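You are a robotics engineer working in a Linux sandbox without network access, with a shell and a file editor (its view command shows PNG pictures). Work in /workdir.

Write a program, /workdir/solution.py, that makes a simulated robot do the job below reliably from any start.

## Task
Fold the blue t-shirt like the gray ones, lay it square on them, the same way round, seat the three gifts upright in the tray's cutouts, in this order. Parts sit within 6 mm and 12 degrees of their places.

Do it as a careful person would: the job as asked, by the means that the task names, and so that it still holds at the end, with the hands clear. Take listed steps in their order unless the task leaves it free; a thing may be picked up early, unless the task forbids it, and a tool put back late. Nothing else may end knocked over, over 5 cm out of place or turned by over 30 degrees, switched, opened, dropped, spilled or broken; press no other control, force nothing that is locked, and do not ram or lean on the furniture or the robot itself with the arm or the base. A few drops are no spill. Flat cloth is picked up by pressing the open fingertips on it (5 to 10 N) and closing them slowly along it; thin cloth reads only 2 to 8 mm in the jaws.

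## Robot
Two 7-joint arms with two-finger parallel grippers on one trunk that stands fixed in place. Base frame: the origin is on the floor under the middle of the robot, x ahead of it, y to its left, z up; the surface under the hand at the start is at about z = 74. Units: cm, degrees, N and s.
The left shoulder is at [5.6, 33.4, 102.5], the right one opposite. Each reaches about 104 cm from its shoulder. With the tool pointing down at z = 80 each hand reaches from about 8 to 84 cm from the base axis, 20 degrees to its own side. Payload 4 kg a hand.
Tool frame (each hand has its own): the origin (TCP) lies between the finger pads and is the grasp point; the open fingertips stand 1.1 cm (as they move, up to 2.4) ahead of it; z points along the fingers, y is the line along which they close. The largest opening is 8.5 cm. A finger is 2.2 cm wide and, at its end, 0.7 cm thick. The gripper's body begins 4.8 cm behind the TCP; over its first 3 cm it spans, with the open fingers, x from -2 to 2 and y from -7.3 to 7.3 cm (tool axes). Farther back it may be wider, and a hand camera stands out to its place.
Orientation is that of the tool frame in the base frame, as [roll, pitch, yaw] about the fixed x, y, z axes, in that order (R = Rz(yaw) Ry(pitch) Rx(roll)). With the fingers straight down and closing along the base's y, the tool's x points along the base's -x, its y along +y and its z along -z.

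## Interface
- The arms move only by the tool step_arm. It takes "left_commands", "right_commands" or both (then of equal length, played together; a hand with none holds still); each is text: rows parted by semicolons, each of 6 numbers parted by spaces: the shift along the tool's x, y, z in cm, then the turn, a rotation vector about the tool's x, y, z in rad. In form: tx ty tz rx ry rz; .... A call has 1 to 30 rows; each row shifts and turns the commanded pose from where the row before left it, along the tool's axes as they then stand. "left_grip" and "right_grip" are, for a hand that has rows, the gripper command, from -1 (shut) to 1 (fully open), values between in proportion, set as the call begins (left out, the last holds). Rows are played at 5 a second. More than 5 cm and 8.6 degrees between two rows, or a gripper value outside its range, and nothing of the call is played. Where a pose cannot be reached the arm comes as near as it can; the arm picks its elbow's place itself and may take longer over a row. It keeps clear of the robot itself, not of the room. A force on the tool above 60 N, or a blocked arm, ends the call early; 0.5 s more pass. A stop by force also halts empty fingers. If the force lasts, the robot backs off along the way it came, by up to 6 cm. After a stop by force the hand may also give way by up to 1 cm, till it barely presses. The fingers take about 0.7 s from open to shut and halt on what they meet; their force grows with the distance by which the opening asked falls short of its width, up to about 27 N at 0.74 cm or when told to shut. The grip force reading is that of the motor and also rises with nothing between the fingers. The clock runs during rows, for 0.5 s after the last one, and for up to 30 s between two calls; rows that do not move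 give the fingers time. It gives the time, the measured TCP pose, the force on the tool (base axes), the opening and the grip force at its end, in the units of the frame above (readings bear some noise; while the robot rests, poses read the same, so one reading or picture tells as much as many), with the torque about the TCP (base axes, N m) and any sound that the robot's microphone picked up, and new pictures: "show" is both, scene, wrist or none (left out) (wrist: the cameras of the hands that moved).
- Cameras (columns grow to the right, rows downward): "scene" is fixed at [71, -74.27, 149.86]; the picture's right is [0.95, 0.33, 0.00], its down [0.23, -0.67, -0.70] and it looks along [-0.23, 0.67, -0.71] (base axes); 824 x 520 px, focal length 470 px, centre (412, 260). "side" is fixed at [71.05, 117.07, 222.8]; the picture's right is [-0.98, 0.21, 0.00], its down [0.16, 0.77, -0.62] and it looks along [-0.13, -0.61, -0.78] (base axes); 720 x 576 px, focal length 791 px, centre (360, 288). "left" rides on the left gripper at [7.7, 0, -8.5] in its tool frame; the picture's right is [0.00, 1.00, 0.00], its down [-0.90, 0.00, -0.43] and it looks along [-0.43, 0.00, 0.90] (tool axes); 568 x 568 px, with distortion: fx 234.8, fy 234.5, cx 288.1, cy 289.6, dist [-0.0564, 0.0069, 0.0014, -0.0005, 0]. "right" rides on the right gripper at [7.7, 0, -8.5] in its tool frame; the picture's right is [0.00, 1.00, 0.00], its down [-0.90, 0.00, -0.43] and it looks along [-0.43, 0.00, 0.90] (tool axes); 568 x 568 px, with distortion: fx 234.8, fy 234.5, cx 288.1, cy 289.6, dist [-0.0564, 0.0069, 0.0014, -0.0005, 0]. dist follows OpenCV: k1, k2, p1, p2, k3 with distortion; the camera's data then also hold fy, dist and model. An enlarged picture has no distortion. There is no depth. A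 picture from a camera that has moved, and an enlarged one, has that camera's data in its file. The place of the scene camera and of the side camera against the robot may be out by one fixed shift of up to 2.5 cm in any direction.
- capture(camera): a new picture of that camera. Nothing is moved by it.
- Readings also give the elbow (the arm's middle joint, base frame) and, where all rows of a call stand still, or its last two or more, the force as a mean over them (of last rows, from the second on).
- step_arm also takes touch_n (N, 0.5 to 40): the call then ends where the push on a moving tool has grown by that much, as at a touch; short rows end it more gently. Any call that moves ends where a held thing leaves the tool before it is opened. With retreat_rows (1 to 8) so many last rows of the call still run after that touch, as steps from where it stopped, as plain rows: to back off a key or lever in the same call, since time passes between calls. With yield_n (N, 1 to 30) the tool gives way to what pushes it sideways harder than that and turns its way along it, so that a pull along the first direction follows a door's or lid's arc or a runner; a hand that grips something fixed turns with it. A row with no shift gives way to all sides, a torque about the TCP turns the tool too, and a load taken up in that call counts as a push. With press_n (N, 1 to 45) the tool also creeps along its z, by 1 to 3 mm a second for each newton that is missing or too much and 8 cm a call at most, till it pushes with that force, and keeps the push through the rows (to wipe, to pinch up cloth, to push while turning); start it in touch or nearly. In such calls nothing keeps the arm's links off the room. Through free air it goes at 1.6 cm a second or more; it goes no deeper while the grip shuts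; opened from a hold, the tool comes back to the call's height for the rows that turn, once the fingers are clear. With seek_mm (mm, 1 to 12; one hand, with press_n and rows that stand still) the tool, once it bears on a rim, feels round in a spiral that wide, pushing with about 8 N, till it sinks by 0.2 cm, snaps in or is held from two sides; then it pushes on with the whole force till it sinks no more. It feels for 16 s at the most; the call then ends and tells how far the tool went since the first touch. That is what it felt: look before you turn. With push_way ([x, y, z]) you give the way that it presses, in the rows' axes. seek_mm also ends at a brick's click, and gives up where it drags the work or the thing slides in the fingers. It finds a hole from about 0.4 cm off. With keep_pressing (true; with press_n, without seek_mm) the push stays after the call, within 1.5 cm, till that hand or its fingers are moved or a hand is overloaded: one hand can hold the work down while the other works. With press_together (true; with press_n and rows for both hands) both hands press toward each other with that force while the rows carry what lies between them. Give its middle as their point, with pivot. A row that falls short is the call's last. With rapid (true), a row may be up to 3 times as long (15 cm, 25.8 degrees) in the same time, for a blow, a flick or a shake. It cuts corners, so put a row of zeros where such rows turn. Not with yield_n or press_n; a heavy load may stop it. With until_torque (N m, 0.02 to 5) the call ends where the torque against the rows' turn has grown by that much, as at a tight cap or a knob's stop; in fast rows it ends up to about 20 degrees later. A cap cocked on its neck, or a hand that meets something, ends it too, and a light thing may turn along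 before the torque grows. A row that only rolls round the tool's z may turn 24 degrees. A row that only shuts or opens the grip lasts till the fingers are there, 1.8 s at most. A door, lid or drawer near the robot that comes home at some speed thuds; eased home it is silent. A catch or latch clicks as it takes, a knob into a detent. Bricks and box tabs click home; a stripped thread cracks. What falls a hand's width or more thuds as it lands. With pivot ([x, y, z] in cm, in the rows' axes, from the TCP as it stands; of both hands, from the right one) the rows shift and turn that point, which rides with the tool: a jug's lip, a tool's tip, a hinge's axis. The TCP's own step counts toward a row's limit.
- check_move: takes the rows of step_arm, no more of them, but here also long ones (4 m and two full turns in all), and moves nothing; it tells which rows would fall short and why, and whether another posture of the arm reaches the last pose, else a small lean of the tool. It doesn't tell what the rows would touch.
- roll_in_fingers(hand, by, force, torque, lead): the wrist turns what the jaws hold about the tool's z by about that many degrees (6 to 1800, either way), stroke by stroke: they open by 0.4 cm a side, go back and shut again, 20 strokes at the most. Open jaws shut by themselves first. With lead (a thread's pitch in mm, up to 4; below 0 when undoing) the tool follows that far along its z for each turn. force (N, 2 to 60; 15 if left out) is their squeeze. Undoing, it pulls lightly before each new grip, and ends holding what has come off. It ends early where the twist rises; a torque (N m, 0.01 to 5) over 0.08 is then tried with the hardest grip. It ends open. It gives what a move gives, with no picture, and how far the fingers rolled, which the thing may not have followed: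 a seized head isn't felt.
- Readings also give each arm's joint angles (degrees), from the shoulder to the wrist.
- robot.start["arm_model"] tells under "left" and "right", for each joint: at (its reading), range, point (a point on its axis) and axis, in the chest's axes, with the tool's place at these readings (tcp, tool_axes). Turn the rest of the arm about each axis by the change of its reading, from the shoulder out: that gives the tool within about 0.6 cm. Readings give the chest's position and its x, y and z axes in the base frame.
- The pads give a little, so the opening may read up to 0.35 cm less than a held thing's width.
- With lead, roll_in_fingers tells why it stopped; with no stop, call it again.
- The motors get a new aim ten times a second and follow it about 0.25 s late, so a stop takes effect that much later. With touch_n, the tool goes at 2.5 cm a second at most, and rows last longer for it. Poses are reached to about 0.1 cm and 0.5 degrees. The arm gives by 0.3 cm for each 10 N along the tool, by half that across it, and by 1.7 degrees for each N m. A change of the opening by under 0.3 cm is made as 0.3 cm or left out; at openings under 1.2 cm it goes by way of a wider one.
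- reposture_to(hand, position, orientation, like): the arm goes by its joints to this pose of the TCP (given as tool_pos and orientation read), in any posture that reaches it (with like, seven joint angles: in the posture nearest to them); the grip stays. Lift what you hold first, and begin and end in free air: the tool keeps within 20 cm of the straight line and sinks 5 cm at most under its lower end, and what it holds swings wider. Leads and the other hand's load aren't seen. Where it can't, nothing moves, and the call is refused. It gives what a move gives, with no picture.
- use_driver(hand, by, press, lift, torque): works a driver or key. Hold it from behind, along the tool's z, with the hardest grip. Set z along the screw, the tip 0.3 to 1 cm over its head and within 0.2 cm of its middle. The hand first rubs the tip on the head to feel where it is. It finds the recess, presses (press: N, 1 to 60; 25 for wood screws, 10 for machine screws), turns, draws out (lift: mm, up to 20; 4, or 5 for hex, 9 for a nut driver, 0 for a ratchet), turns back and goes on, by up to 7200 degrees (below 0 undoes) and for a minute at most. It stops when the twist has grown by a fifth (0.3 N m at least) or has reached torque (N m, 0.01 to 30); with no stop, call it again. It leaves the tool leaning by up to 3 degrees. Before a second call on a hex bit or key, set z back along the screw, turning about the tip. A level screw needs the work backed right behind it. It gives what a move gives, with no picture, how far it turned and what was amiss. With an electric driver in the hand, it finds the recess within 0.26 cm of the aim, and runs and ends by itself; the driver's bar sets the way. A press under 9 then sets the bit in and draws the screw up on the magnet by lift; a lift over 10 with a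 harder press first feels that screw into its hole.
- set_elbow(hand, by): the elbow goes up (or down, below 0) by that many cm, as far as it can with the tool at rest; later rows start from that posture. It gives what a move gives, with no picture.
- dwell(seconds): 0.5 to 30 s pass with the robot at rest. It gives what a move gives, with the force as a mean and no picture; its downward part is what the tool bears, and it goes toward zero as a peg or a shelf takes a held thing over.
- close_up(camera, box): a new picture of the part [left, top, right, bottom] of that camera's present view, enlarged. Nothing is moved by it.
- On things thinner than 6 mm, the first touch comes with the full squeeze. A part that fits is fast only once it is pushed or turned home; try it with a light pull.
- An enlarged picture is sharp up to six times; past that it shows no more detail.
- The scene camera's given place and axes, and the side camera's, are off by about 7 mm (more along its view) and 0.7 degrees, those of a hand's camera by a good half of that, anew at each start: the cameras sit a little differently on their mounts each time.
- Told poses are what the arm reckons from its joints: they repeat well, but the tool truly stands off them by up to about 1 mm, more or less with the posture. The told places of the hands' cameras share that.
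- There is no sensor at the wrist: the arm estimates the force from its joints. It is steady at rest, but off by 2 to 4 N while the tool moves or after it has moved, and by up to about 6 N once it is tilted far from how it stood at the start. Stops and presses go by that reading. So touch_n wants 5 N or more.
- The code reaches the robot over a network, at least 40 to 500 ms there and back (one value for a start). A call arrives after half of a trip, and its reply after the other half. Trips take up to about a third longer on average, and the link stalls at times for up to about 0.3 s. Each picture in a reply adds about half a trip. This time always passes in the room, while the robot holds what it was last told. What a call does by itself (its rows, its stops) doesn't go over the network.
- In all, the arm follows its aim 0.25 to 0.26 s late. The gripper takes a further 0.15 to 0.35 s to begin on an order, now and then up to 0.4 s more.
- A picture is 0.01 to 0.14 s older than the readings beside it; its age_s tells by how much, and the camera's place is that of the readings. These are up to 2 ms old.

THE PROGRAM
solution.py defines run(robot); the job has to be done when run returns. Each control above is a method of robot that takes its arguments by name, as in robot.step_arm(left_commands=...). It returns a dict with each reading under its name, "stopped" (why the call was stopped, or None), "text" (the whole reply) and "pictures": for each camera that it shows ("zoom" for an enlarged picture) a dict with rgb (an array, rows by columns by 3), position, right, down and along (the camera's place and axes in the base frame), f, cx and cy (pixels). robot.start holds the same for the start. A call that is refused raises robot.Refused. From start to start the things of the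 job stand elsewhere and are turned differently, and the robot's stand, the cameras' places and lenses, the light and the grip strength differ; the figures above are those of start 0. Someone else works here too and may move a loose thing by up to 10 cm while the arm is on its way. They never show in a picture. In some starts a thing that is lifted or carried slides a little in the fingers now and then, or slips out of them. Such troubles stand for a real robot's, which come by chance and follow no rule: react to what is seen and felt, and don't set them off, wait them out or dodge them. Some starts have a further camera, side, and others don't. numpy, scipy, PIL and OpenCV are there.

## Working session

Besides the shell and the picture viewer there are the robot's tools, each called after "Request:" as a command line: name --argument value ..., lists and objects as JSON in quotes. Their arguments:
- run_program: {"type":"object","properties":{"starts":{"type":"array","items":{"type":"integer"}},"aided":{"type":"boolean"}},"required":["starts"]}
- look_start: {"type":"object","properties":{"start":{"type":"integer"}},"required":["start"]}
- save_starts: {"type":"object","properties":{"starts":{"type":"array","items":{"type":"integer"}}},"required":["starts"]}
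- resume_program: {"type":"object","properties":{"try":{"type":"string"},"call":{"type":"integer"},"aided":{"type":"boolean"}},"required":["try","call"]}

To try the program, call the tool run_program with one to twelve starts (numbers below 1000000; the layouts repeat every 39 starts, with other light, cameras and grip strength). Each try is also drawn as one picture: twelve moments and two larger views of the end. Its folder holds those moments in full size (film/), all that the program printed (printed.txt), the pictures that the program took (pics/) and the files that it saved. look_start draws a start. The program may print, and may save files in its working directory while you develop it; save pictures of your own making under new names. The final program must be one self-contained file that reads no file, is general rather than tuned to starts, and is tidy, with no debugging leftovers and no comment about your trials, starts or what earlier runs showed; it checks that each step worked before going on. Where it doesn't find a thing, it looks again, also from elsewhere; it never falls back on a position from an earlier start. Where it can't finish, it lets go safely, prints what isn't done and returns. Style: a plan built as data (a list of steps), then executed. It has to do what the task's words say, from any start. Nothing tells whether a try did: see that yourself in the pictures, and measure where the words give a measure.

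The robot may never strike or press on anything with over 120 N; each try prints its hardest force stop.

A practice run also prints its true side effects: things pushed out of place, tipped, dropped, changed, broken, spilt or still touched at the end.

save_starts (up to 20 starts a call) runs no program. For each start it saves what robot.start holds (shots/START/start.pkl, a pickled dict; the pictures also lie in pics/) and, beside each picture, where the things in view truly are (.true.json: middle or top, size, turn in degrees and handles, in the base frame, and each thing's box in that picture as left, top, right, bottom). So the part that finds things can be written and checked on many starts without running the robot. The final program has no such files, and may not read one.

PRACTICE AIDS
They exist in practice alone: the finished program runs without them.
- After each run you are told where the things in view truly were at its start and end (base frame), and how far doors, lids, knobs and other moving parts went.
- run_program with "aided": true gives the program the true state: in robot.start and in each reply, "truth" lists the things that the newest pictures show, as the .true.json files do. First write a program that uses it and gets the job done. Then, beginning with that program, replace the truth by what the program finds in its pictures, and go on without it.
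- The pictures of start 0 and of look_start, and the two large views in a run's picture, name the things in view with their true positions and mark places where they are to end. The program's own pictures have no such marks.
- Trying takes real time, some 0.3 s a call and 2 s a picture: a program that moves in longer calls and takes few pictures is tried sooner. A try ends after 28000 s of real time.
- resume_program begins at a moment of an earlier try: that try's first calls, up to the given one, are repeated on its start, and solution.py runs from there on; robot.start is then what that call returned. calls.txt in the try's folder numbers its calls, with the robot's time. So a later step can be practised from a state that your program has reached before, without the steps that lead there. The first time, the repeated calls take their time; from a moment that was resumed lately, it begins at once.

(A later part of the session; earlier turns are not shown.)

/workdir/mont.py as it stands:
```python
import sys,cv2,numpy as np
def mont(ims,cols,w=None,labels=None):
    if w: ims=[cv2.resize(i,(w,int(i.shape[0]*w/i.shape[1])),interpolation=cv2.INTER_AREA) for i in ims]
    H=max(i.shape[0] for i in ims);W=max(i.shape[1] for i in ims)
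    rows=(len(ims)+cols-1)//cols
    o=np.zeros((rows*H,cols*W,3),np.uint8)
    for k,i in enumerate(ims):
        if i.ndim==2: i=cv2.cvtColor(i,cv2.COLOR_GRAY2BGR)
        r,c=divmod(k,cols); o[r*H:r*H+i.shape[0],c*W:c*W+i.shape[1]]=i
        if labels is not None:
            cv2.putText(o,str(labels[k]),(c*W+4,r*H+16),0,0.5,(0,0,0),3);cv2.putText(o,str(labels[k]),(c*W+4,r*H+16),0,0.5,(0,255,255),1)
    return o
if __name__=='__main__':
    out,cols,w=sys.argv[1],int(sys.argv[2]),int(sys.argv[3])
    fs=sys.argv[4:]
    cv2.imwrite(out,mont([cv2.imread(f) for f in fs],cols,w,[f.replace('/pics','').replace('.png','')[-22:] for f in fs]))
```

View /workdir/v/a.png

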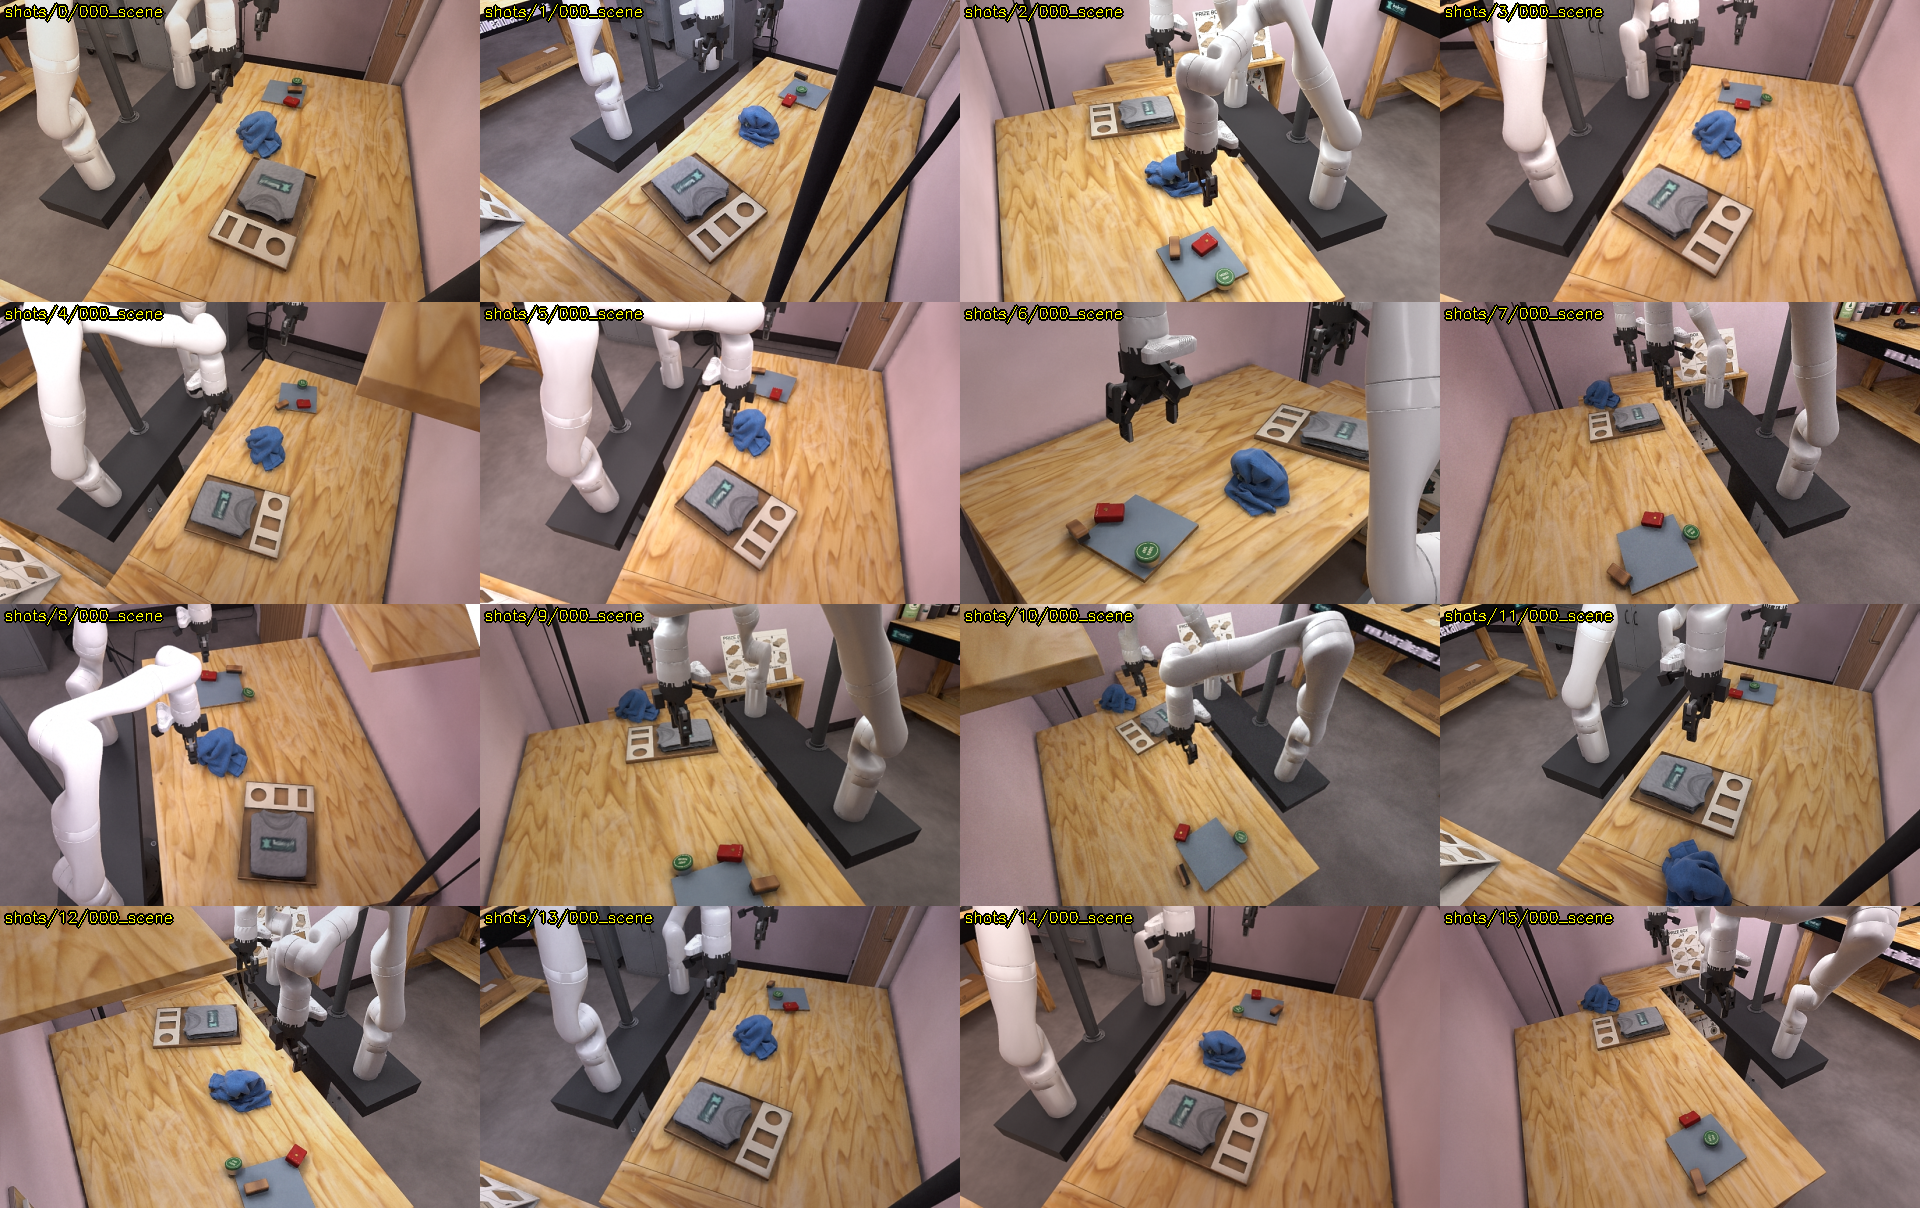

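View /workdir/v/b.png

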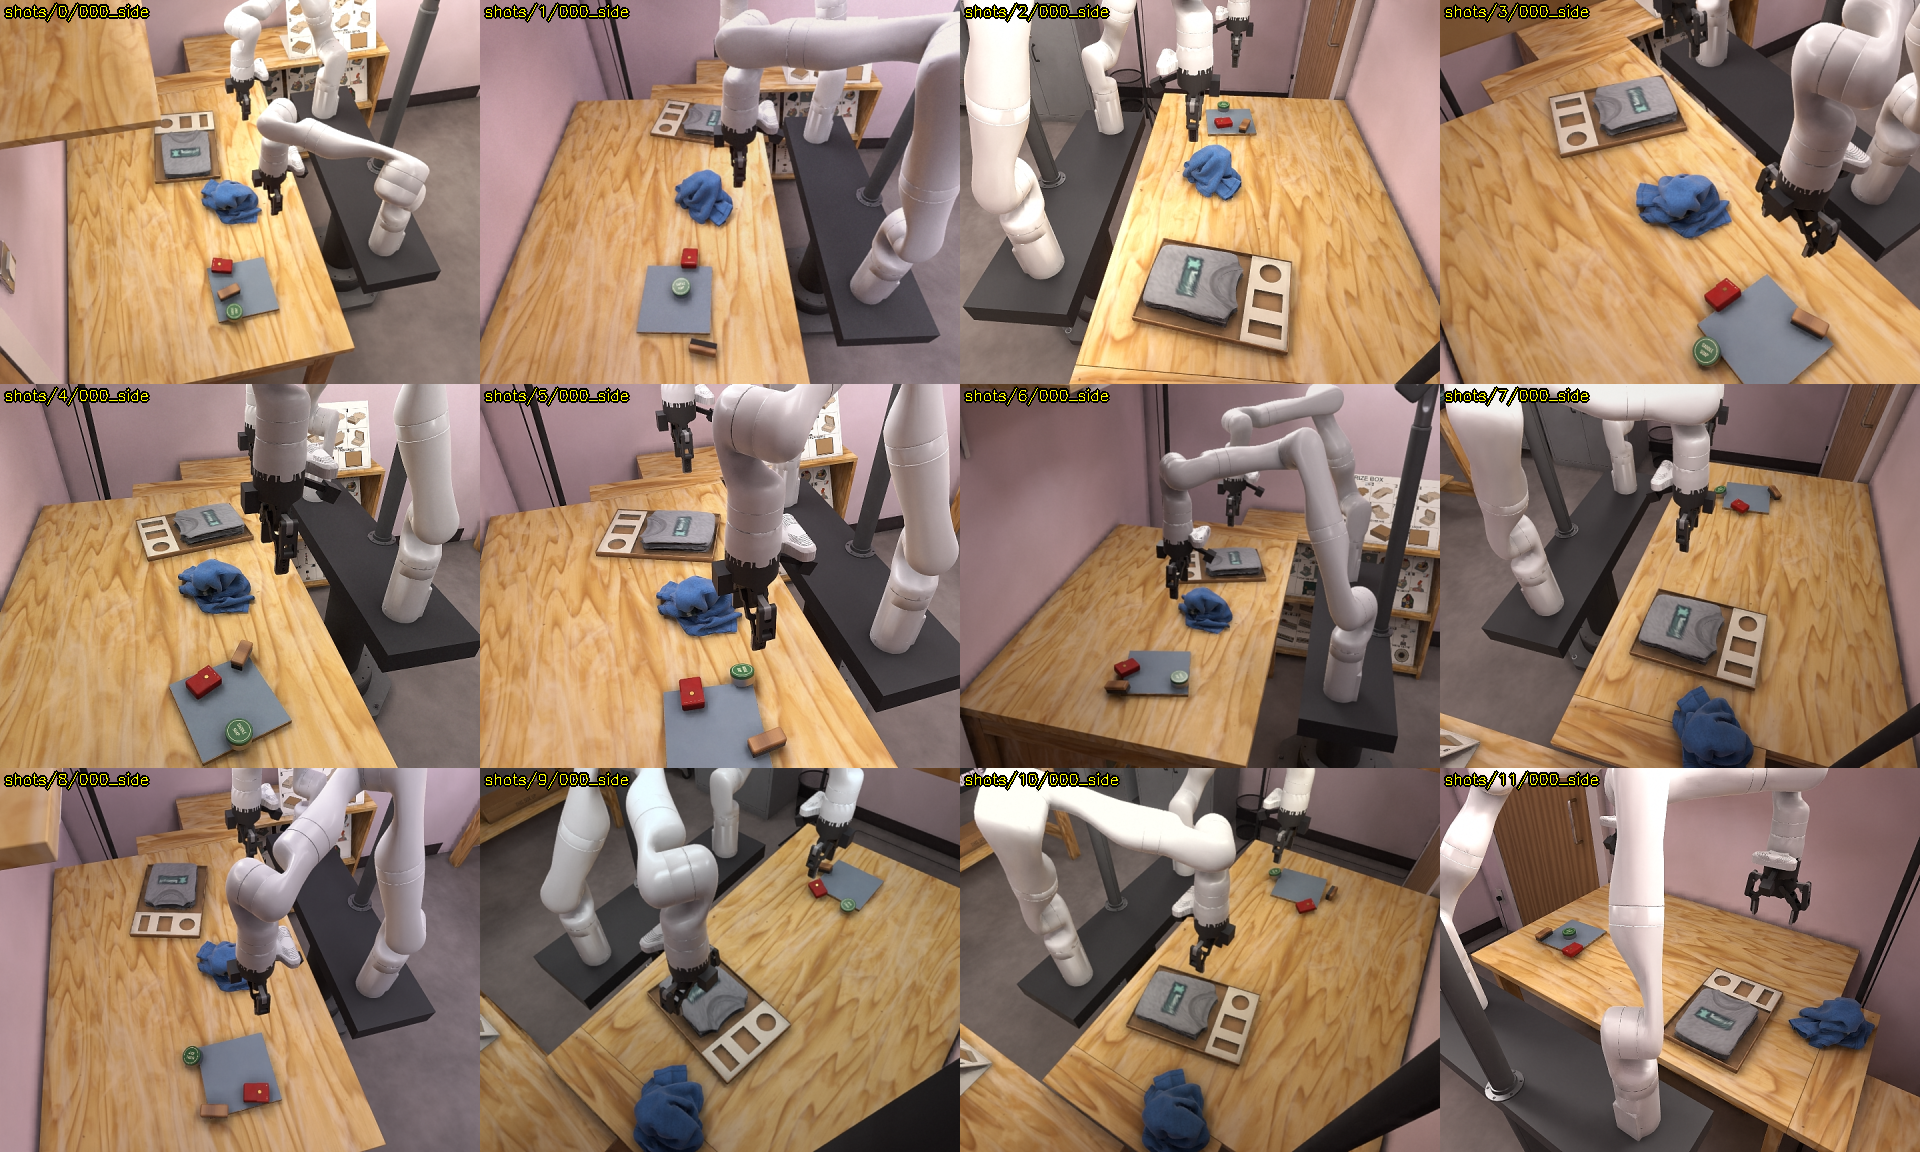

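Request:
look_start --start 1

```text
time_s: 0.0
left_tool_pos: [42.87, 16.61, 106.89]
left_orientation: [180.0, 0.0, -180.0]
left_force: [0.0, 0.0, 0.0]
left_torque: [0.0, 0.0, 0.0]
left_gripper_width: 8.52
left_gripper_force: 0.1
left_joint angles: [-4.9, 16.8, -38.8, 86.4, 10.6, 80.5, 145.6]
left_elbow: [17.61, 34.7, 142.92]
right_tool_pos: [41.89, -18.98, 108.63]
right_orientation: [179.9, 0.0, 180.0]
right_force: [0.0, 0.0, 0.0]
right_torque: [0.0, 0.0, 0.0]
right_gripper_width: 8.52
right_gripper_force: 0.1
right_joint angles: [-15.3, 15.2, -47.8, 86.7, 11.2, 83.1, 147.2]
right_elbow: [16.0, -36.49, 143.2]
chest position: [0.01, 0.02, 102.49]
chest axes: [[1.0, 0.0004, 0.0], [-0.0004, 1.0, 0.0], [0.0, 0.0, 1.0]]
pictures: runs/003_start1/pics/000_scene.png, runs/003_start1/pics/000_right.png, runs/003_start1/pics/000_left.png, runs/003_start1/pics/000_side.png
```

```bash
cd /workdir; cat > lib0.py <<'E'
import time, math
import numpy as np, cv2
from scipy.spatial.transform import Rotation as Rot, Slerp

HANDS=('left','right')
def down(yaw=0.0, lean=0.0, lean_dir=0.0):
    """tool pointing down, turned by yaw about z; fingers lean by `lean` towards direction lean_dir"""
    R=Rot.from_euler('z',yaw,degrees=True).as_matrix()@np.diag([-1.,1,-1])
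    if lean:
        a=math.radians(lean_dir)
        R=Rot.from_rotvec(np.array([math.sin(a),-math.cos(a),0])*math.radians(lean)).as_matrix()@R
    return R

class Bot:
    def __init__(s,robot):
        s.r=robot; s.last=robot.start; s.t0=time.time()
    def pos(s,h): return np.array(s.last[h+'_tool_pos'],float)
    def rot(s,h): return Rot.from_euler('xyz',s.last[h+'_orientation'],degrees=True).as_matrix()
    def call(s,name,**k):
        t=time.time(); t0=s.last.get('time_s',0)
        r=getattr(s.r,name)(**k)
        if 'left_tool_pos' in r: s.last=r
        print(f"[{name} real {time.time()-t:.1f} sim {r.get('time_s',t0)-t0:.1f} T={r.get('time_s')}]", r.get('stopped') or '')
        return r
    def rep(s,*hs):
        for h in hs or HANDS:
            l=s.last
            print('  ',h,l[h+'_tool_pos'],l[h+'_orientation'],'F',l[h+'_force'],'w',l[h+'_gripper_width'],l[h+'_gripper_force'],'J',l[h+'_joint angles'])
    def rows(s,h,poses):
        p,R=s.pos(h),s.rot(h); out=[]
        for q,Q in poses:
            d=R.T@(np.asarray(q,float)-p); w=Rot.from_matrix(R.T@Q).as_rotvec()
            out.append(' '.join(f'{x:.4f}' for x in (*d,*w))); p,R=np.asarray(q,float),Q
        return '; '.join(out)
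    def path(s,paths,grip=None,**k):
        n=max(len(v) for v in paths.values())
        for i in range(0,n,30):
            a={}
            for h,v in paths.items():
                v=v+[v[-1]]*(n-len(v))
                a[h+'_commands']=s.rows(h,v[i:i+30])
                if grip and h in grip: a[h+'_grip']=grip[h]
            r=s.call('step_arm',**a,**k)
            if r['stopped']: break
        return r
    def move(s,step=4.0,turn=8.0,grip=None,n=None,hold=0,opts={},**goals):
        g={}
        for h,v in goals.items():
            if isinstance(v,tuple) and len(v)==2: g[h]=(np.array(v[0],float),v[1])
            else: g[h]=(np.array(v,float),s.rot(h))
        if n is None:
            n=1
            for h,(p,R) in g.items():
                n=max(n,math.ceil(np.linalg.norm(p-s.pos(h))/step),math.ceil(math.degrees(Rot.from_matrix(s.rot(h).T@R).magnitude())/turn))
        paths={}
        for h,(p,R) in g.items():
            p0,R0=s.pos(h),s.rot(h); w=Rot.from_matrix(R0.T@R).as_rotvec()
            paths[h]=[(p0+(p-p0)*i/n,R0@Rot.from_rotvec(w*i/n).as_matrix()) for i in range(1,n+1)]
            paths[h]+=[paths[h][-1]]*hold
        return s.path(paths,grip,**opts)
    def grip(s,n=1,opts={},**g):
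        a={}
        for h,v in g.items():
            a[h+'_commands']='; '.join(['0 0 0 0 0 0']*n); a[h+'_grip']=v
        return s.call('step_arm',**a,**opts)
    def cap(s,c):
        return s.call('capture',camera=c)['pictures'][c]
E
cat > solution.py <<'E'
import os,sys
def run(robot):
    print(os.getcwd(), os.listdir('.'), sys.version, os.cpu_count())
    print(os.path.exists('/workdir/lib0.py'))
    print([a for a in dir(robot) if not a.startswith('_')])
    import time
    t=time.time()
    r=robot.step_arm(left_commands='0 0 -1 0 0 0',show='both')
    print(time.time()-t, r['text'], r.keys())
    t=time.time()
    r=robot.capture(camera='left')
    print(time.time()-t, r['text'], r.keys())
    t=time.time()
    r=robot.close_up(camera='right',box=[300,190,460,350])
    print(time.time()-t, r['text'], r.keys(), {k:(v if k!='rgb' else v.shape) for k,v in r['pictures']['zoom'].items()})
    r=robot.close_up(camera='scene',box=[340,260,560,480])
    print(time.time()-t, r['text'], r.keys(), {k:(v if k!='rgb' else v.shape) for k,v in r['pictures']['zoom'].items()})
    t=time.time()
    r=robot.dwell(seconds=10)
    print(time.time()-t, r['text'], r.keys())
    r=robot.check_move(left_commands='-50 0 20 0 0 0')
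    print(r)
E
```

```text
(no output)
```

Request:
run_program --starts '[0]' --aided true

```text
start 0: the program ran to its end; ended at 13 s after 6 calls; force stops 0; side effects: none; picture: runs/004_start0/film.png
truly, at the start (base frame, cm): blue t-shirt middle [52.3, 5.9, 77.2], its own corners (two of the hem, then the upper outer ends) [[44.4, 5.5, 74.1], [51.6, 6.4, 74.1], [57.2, -3.9, 74.1], [46.8, 13.6, 74.1]], the middle of its top edge [60.7, 3.7, 74.5], 21% lying open; gift tray middle [63.9, -24.9, 74.9], turned 174.0 degrees; soap tin middle [59.6, 48.1, 76.5], turned -96.0 degrees; coin purse middle [60.2, 31.4, 76.3], turned -107.0 degrees; suede brush middle [59.9, 41.1, 76.5], turned 105.0 degrees; gift board middle [55.4, 39.7, 74.6], turned -89.0 degrees; folded gray t-shirt middle [64.4, -19.5, 77.5], turned 175.0 degrees; folded gray t-shirt middle [63.9, -20.1, 75.4], turned 174.0 degrees
truly, at the end (base frame, cm): blue t-shirt middle [52.3, 5.9, 77.2], its own corners (two of the hem, then the upper outer ends) [[44.4, 5.5, 74.1], [51.6, 6.4, 74.1], [57.2, -3.9, 74.1], [46.8, 13.6, 74.1]], the middle of its top edge [60.7, 3.7, 74.5], 21% lying open; gift tray middle [63.9, -24.9, 74.9], turned 174.0 degrees; soap tin middle [59.6, 48.1, 76.5], turned -96.0 degrees; coin purse middle [60.2, 31.4, 76.3], turned -107.0 degrees; suede brush middle [59.9, 41.1, 76.5], turned 105.0 degrees; folded gray t-shirt middle [64.4, -19.5, 77.5], turned 175.0 degrees; gift board middle [55.4, 39.7, 74.6], turned -89.0 degrees; folded gray t-shirt middle [63.9, -20.1, 75.4], turned 174.0 degrees
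5, 104.3]
right_orientation: [180.0, 0.0, -179.9]
right_force: [-0.2, 0.1, -0.1]
right_mean force: [0.05, 0.04, -0.17]
right_torque: [-0.02, -0.02, 0.02]
right_gripper_width: 8.51
right_gripper_force: 0.0
right_joint angles: [11.1, 23.3, -29.9, 81.0, 11.5, 78.8, 138.9]
right_elbow: [22.09, -30.49, 141.3]
chest position: [-0.01, -0.01, 102.49]
chest axes: [[1.0, 0.0, 0.0], [0.0, 1.0, 0.0], [0.0, 0.0, 1.0]] dict_keys(['stopped', 'text', 'time_s', 'left_tool_pos', 'left_orientation', 'left_force', 'left_mean force', 'left_torque', 'left_gripper_width', 'left_gripper_force', 'left_joint angles', 'left_elbow', 'right_tool_pos', 'right_orientation', 'right_force', 'right_mean force', 'right_torque', 'right_gripper_width', 'right_gripper_force', 'right_joint angles', 'right_elbow', 'chest position', 'chest axes', 'truth', 'pictures'])
{'stopped': None, 'text': 'left hand would fall short: row 1 (row 1: joint 4, 7 at its end (1 is at the shoulder); short by 20.9 cm and 0.0 degrees; no clear posture reaches the last pose from here)', 'left hand would fall short': 'row 1 (row 1: joint 4, 7 at its end (1 is at the shoulder); short by 20.9 cm and 0.0 degrees; no clear posture reaches the last pose from here)', 'truth': [{'name': 'blue t-shirt', 'centre': [52.3, 5.9, 77.2], 'corners': [[42.2, 11.1, 74.4], [57.1, -5.8, 74.8], [62.1, 1.5, 74.2], [45.2, 15.9, 74.4]], 'top_z': 85.1, 'own_corners': [[44.4, 5.5, 74.1], [51.6, 6.4, 74.1], [57.2, -3.9, 74.1], [46.8, 13.6, 74.1]], 'lies_open': 0.21, 'neck': [60.7, 3.7, 74.5]}, {'name': 'gift tray', 'centre': [63.9, -24.9, 74.9], 'size': [24.0, 35.0, 1.8], 'yaw': 174.0, 'tilt': 0, 'foot_top_z': [74.0, 75.8]}, {'name': 'soap tin', 'centre': [59.6, 48.1, 76.5], 'size': [5.2, 5.2, 2.6], 'yaw': -96.0, 'tilt': 0, 'foot_top_z': [75.2, 77.8]}, {'name':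 'coin purse', 'centre': [60.2, 31.4, 76.3], 'size': [4.6, 6.6, 2.2], 'yaw': -107.0, 'tilt': 0, 'foot_top_z': [75.2, 77.4]}, {'name': 'suede brush', 'centre': [59.9, 41.1, 76.5], 'size': [3.0, 7.0, 2.7], 'yaw': 105.0, 'tilt': 0, 'foot_top_z': [75.2, 77.9]}, {'name': 'folded gray t-shirt', 'centre': [64.4, -19.5, 77.5], 'size': [18.9, 22.9, 2.1], 'yaw': 175.0, 'tilt': 0, 'foot_top_z': [76.5, 78.6]}, {'name': 'gift board', 'centre': [55.4, 39.7, 74.6], 'size': [19.0, 19.0, 1.2], 'yaw': -89.0, 'tilt': 0, 'foot_top_z': [74.0, 75.2]}, {'name': 'folded gray t-shirt', 'centre': [63.9, -20.1, 75.4], 'size': [18.9, 22.9, 2.1], 'yaw': 174.0, 'tilt': 0, 'foot_top_z': [74.2, 76.6]}], 'pictures': {}}
```

```bash
cd /workdir; ls -R runs/004_start0 | head -40; cat runs/004_start0/printed.txt | cut -c1-400 | grep -v '^left_\|^right_\|^chest'; cat runs/004_start0/calls.txt
```

```text
runs/004_start0:
calls.txt
film
film.png
pics
printed.txt
solution.py

runs/004_start0/film:
00_0s.png
01_0s.png
02_1s.png
03_1s.png
04_1s.png
05_1s.png
06_13s.png
07_13s.png
08_13s.png
09_13s.png
10_13s.png
11_13s.png

runs/004_start0/pics:
000_left.json
000_left.png
000_right.json
000_right.png
000_scene.json
000_scene.png
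000_side.json
000_side.png
001_left.json
001_left.png
001_scene.json
001_scene.png
002_left.json
002_left.png
003_zoom.json
003_zoom.png
004_zoom.json
/workdir/runs/004_start0 ['.link', 'solution.py', 'printed.txt', 'pics'] 3.13.15 (main, Aug  5 2026, 12:25:43) [GCC 15.3.0] 2
True
['Refused', 'start']
2.69819712638855 time_s: 1.4
left joints allow a turn about the tool's z of: [60.0, -350.0]
1.3980441093444824 taken dict_keys(['stopped', 'text', 'taken', 'truth', 'pictures'])
1.0552737712860107 3.39 times; it has an f, cx and cy of its own dict_keys(['stopped', 'text', '3.39 times; it has an f, cx and cy of its own', 'truth', 'pictures']) {'position': array([ 37.25,  -9.81, 112.85]), 'right': array([-5.e-04,  1.e+00, -5.e-04]), 'down': array([9.022e-01, 6.000e-04, 4.312e-01]), 'along': array([ 4.312e-01, -3.000e-04, -9.022e-01]), 'f': 795.8, 'cx': -40.4, 'cy': 355.0, '
1.9435951709747314 2.36 times; it has an f, cx and cy of its own dict_keys(['stopped', 'text', '2.36 times; it has an f, cx and cy of its own', 'truth', 'pictures']) {'position': array([ 71.  , -74.27, 149.86]), 'right': array([0.9451, 0.3268, 0.    ]), 'down': array([ 0.2319, -0.6707, -0.7045]), 'along': array([-0.2302,  0.6658, -0.7097]), 'f': 1110.4, 'cx': 322.2, 'cy': 0.0, 'age_s': 0.09, 'rgb'
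7.938316583633423 time_s: 13.0
{'stopped': None, 'text': 'left hand would fall short: row 1 (row 1: joint 4, 7 at its end (1 is at the shoulder); short by 20.9 cm and 0.0 degrees; no clear posture reaches the last pose from here)', 'left hand would fall short': 'row 1 (row 1: joint 4, 7 at its end (1 is at the shoulder); short by 20.9 cm and 0.0 degrees; no clear posture reaches the last pose from here)', 'truth': [{'name': 'bl
1 1.4 s step_arm
2 1.8 s capture
3 2.0 s close_up
4 2.3 s close_up
5 13.0 s dwell
6 13.2 s check_move
```

View /workdir/runs/004_start0/film.png

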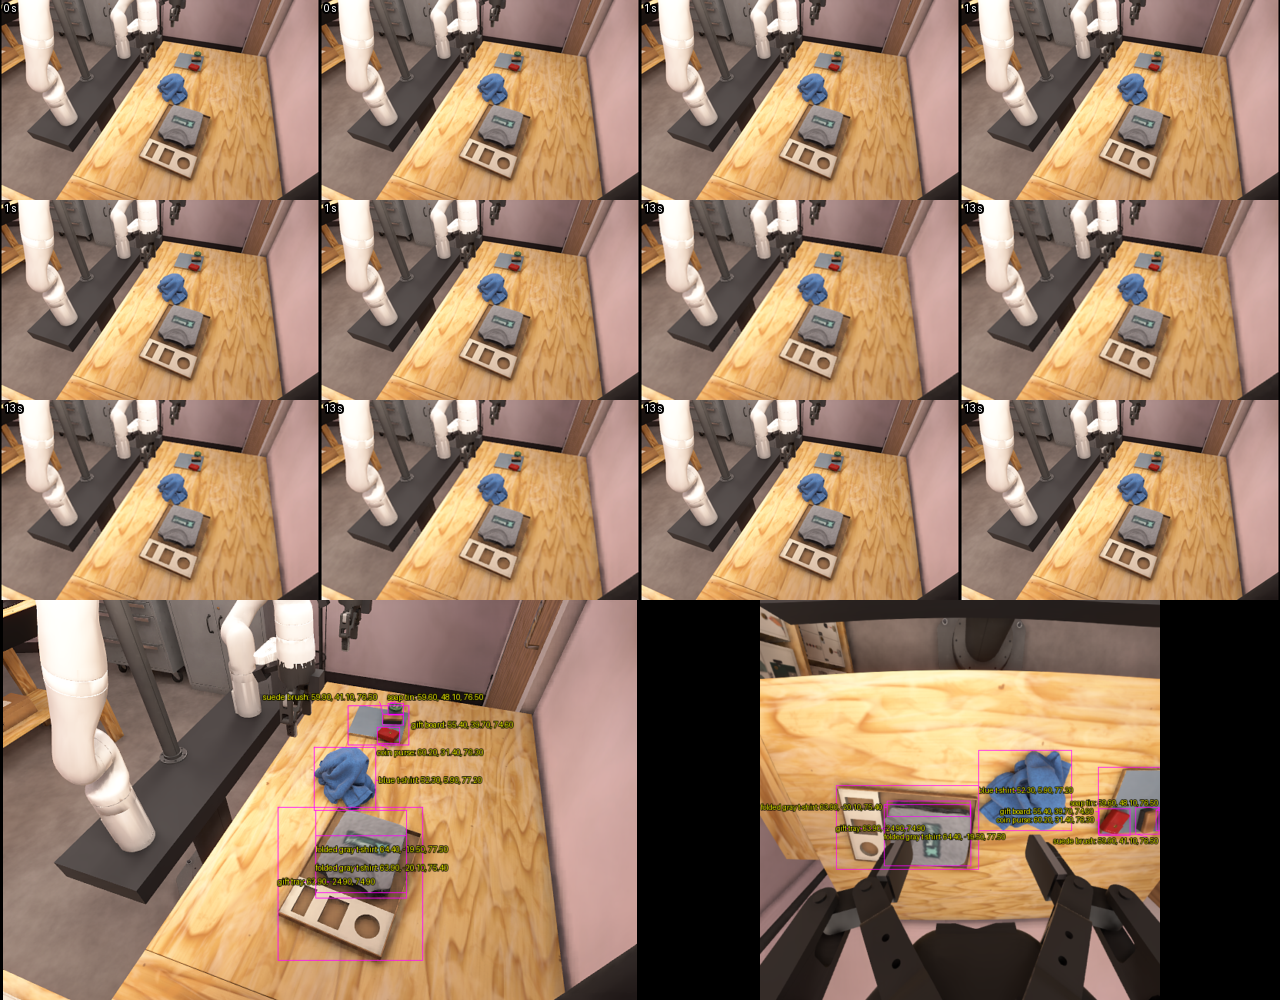

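View /workdir/runs/004_start0/pics/003_zoom.png

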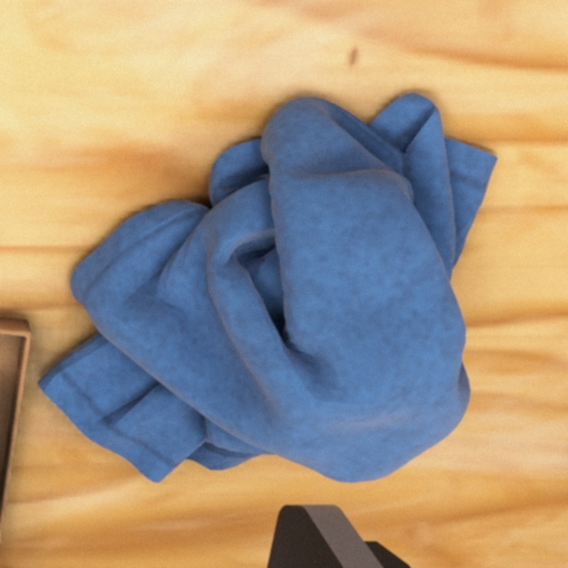

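View /workdir/runs/004_start0/pics/004_zoom.png

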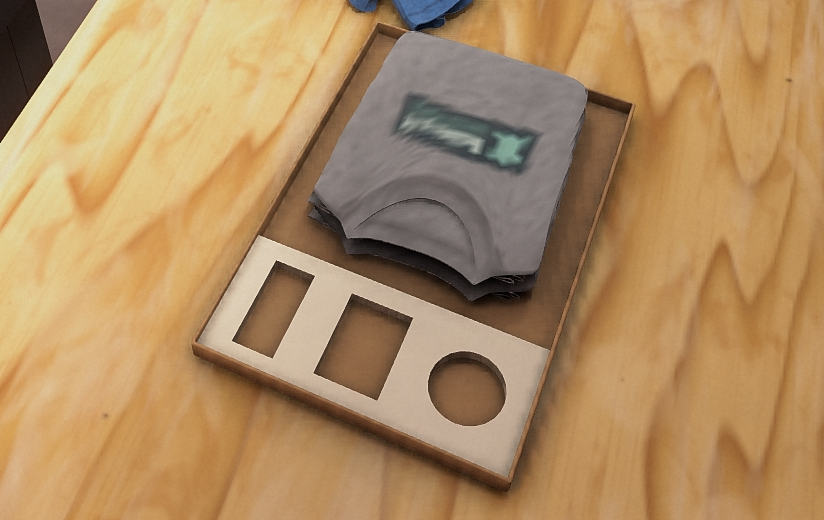

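```bash
cd /workdir; cat > solution.py <<'E'
import sys
sys.path.insert(0,'/workdir')
import exp
def run(robot):
    exp.run(robot)
E
cat > exp.py <<'E'
from lib0 import *
def shirt(r):
    for t in r.get('truth',[]):
        if t['name'].startswith('blue'): print('   TRUTH',{k:v for k,v in t.items() if k not in('name','box')})
def gv(w): return w/8.5*2-1
def run(robot):
    b=Bot(robot)
    b.move(right=([57.5,-2,95],down(0)),left=([46,30,100],down(0)),grip={'right':gv(4),'left':gv(4)})
    b.rep()
    b.move(right=([57.8,-2,78],down(0)),opts=dict(show='wrist'))
    b.rep('right')
    b.move(right=[57.8,-2,75],step=0.5,opts=dict(touch_n=5))
    b.rep('right')
    r=b.grip(n=6,right=-1,opts=dict(press_n=6,show='wrist'))
    print(r['text'])
    b.rep('right')
    b.move(right=[55,-8,95],opts=dict(show='both'))
    b.rep('right')
    r=b.move(right=[50,-5,135],opts=dict(show='both'))
    b.rep('right');shirt(r)
    b.cap('side')
    r=b.call('dwell',seconds=2)
    b.cap('left')
    r=b.call('capture',camera='scene');shirt(r)
E
```

```text
(no output)
```

Request:
run_program --starts '[24]' --aided true

```text
start 24: the program ran to its end; ended at 17 s after 10 calls; force stops 0; side effects: gift tee is still touched; picture: runs/005_start24/film.png
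truly, at the start (base frame, cm): blue t-shirt middle [52.3, 5.9, 77.2], its own corners (two of the hem, then the upper outer ends) [[44.4, 5.5, 74.1], [51.6, 6.4, 74.1], [57.2, -3.9, 74.1], [46.8, 13.6, 74.1]], the middle of its top edge [60.7, 3.7, 74.5], 21% lying open; gift tray middle [55.9, -38.8, 74.9], turned -89.0 degrees; soap tin middle [52.5, 48.5, 76.5], turned 167.0 degrees; coin purse middle [49.8, 40.7, 76.3], turned 4.0 degrees; suede brush middle [60.9, 41.8, 76.5], turned -77.0 degrees; gift board middle [58.6, 39.7, 74.6], turned -91.0 degrees; folded gray t-shirt middle [50.5, -38.9, 77.5], turned -89.0 degrees; folded gray t-shirt middle [51.2, -38.9, 75.4], turned -90.0 degrees
truly, at the end (base frame, cm): blue t-shirt middle [52.0, -6.2, 94.5], its own corners (two of the hem, then the upper outer ends) [[48.8, -0.2, 74.2], [45.1, -6.7, 89.3], [51.8, -7.3, 116.9], [50.7, -10.1, 74.8]], the middle of its top edge [46.4, -4.4, 95.9], 11% lying open; gift tray middle [55.9, -38.8, 74.9], turned -89.0 degrees; soap tin middle [52.5, 48.5, 76.5], turned 167.0 degrees; coin purse middle [49.8, 40.7, 76.3], turned 4.0 degrees; suede brush middle [60.9, 41.8, 76.5], turned -77.0 degrees; gift board middle [58.6, 39.7, 74.6], turned -91.0 degrees
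6, -2.05, 78.05] [180.0, 0.1, 180.0] F [-0.4, -0.7, -0.3] w 4.0 0.0 J [22.5, 56.4, -17.2, 69.0, 17.2, 57.0, 138.3]
[step_arm real 11.9 sim 1.8 T=5.1] stopped in row 6 (right hand): the force on the tool changed by as much as was asked; the commanded pose now lies on the row's line, as far along as the tool got
   right [57.86, -1.95, 76.63] [179.9, 0.1, 180.0] F [0.2, -1.8, 1.9] w 4.0 0.5 J [22.5, 57.6, -17.2, 69.3, 17.6, 55.5, 138.0]
[step_arm real 38.1 sim 4.2 T=9.3] 
time_s: 9.3
left_tool_pos: [45.99, 30.03, 100.0]
left_orientation: [180.0, 0.0, 180.0]
left_force: [1.0, 2.0, -0.5]
left_mean force: [0.96, 2.07, -0.49]
left_torque: [-0.21, 0.25, -0.09]
left_gripper_width: 4.0
left_gripper_force: 0.1
left_joint angles: [42.6, 19.6, 52.2, 98.6, -16.4, 69.9, -166.4]
left_elbow: [17.29, 23.7, 142.0]
right_tool_pos: [57.82, -1.82, 76.76]
right_orientation: [179.8, 0.3, 179.9]
right_force: [-0.4, 0.2, 7.0]
right_mean force: [-0.42, 0.42, 6.67]
right_torque: [0.21, 0.33, -0.05]
right_gripper_width: 0.4
right_gripper_force: 33.5
right_joint angles: [22.6, 57.4, -17.2, 69.5, 17.7, 55.3, 137.6]
right_elbow: [38.89, -19.91, 125.29]
right joints allow a turn about the tool's z of: [360.0, -60.0]
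chest position: [-0.02, 0.01, 102.48]
chest axes: [[1.0, 0.0, 0.0001], [0.0, 1.0, 0.0], [-0.0001, 0.0, 1.0]]
   right [57.82, -1.82, 76.76] [179.8, 0.3, 179.9] F [-0.4, 0.2, 7.0] w 0.4 33.5 J [22.6, 57.4, -17.2, 69.5, 17.7, 55.3, 137.6]
[step_arm real 16.0 sim 1.7 T=11.0] 
   right [55.02, -8.14, 94.74] [180.0, 0.2, 179.9] F [-0.3, -1.4, -0.6] w 0.4 34.2 J [15.0, 38.9, -22.3, 72.0, 14.6, 71.7, 142.6]
[step_arm real 19.7 sim 2.9 T=13.9] 
   right [51.88, -6.28, 120.26] [179.6, 0.7, 179.9] F [0.8, -0.4, 0.1] w 0.4 33.7 J [28.5, 36.6, -6.4, 25.3, 4.4, 117.4, 148.4]
   TRUTH {'centre': [52.2, -5.9, 94.5], 'corners': [[44.4, -3.8, 91.3], [45.3, -11.3, 82.3], [62.6, -6.7, 82.1], [51.0, 2.1, 74.5]], 'top_z': 119.6, 'own_corners': [[50.7, 1.2, 74.2], [45.4, -4.9, 89.2], [51.8, -7.3, 116.9], [50.2, -9.4, 74.8]], 'lies_open': 0.11, 'neck': [47.2, -3.0, 95.9]}
[capture real 2.8 sim 0.0 T=None] 
[dwell real 13.0 sim 3.0 T=16.9] 
[capture real 1.7 sim 0.0 T=None] 
[capture real 2.3 sim 0.0 T=None] 
   TRUTH {'centre': [52.0, -6.2, 94.5], 'corners': [[43.9, -5.9, 91.2], [46.7, -13.2, 82.4], [62.1, -5.3, 82.0], [49.0, 0.8, 74.4]], 'top_z': 119.6, 'own_corners': [[48.8, -0.2, 74.2], [45.1, -6.7, 89.3], [51.8, -7.3, 116.9], [50.7, -10.1, 74.8]], 'lies_open': 0.11, 'neck': [46.4, -4.4, 95.9]}
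```

```bash
cd /workdir; head -12 runs/005_start24/printed.txt; ls runs/005_start24/pics/*.png; python3 mont.py v/a.png 3 640 $(ls runs/005_start24/pics/*.png | grep -v 000_)
```

```text
[step_arm real 1.9 sim 1.7 T=1.7] 
   left [46.03, 30.02, 100.02] [180.0, 0.1, 180.0] F [1.5, 1.0, -0.6] w 4.0 0.1 J [42.7, 19.6, 52.2, 98.6, -16.3, 69.8, -166.5]
   right [57.53, -1.91, 94.96] [-179.9, -0.1, -179.9] F [0.1, -0.6, 0.3] w 4.0 0.0 J [22.4, 46.2, -20.1, 57.0, 14.6, 79.1, 140.6]
[step_arm real 4.8 sim 1.6 T=3.3] 
   right [57.86, -2.05, 78.05] [180.0, 0.1, 180.0] F [-0.4, -0.7, -0.3] w 4.0 0.0 J [22.5, 56.4, -17.2, 69.0, 17.2, 57.0, 138.3]
[step_arm real 11.9 sim 1.8 T=5.1] stopped in row 6 (right hand): the force on the tool changed by as much as was asked; the commanded pose now lies on the row's line, as far along as the tool got
   right [57.86, -1.95, 76.63] [179.9, 0.1, 180.0] F [0.2, -1.8, 1.9] w 4.0 0.5 J [22.5, 57.6, -17.2, 69.3, 17.6, 55.5, 138.0]
[step_arm real 38.1 sim 4.2 T=9.3] 
time_s: 9.3
left_tool_pos: [45.99, 30.03, 100.0]
left_orientation: [180.0, 0.0, 180.0]
left_force: [1.0, 2.0, -0.5]
runs/005_start24/pics/000_left.png
runs/005_start24/pics/000_right.png
runs/005_start24/pics/000_scene.png
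runs/005_start24/pics/000_side.png
runs/005_start24/pics/002_right.png
runs/005_start24/pics/005_right.png
runs/005_start24/pics/006_right.png
runs/005_start24/pics/006_scene.png
runs/005_start24/pics/007_right.png
runs/005_start24/pics/007_scene.png
runs/005_start24/pics/008_side.png
runs/005_start24/pics/010_left.png
runs/005_start24/pics/011_scene.png
```

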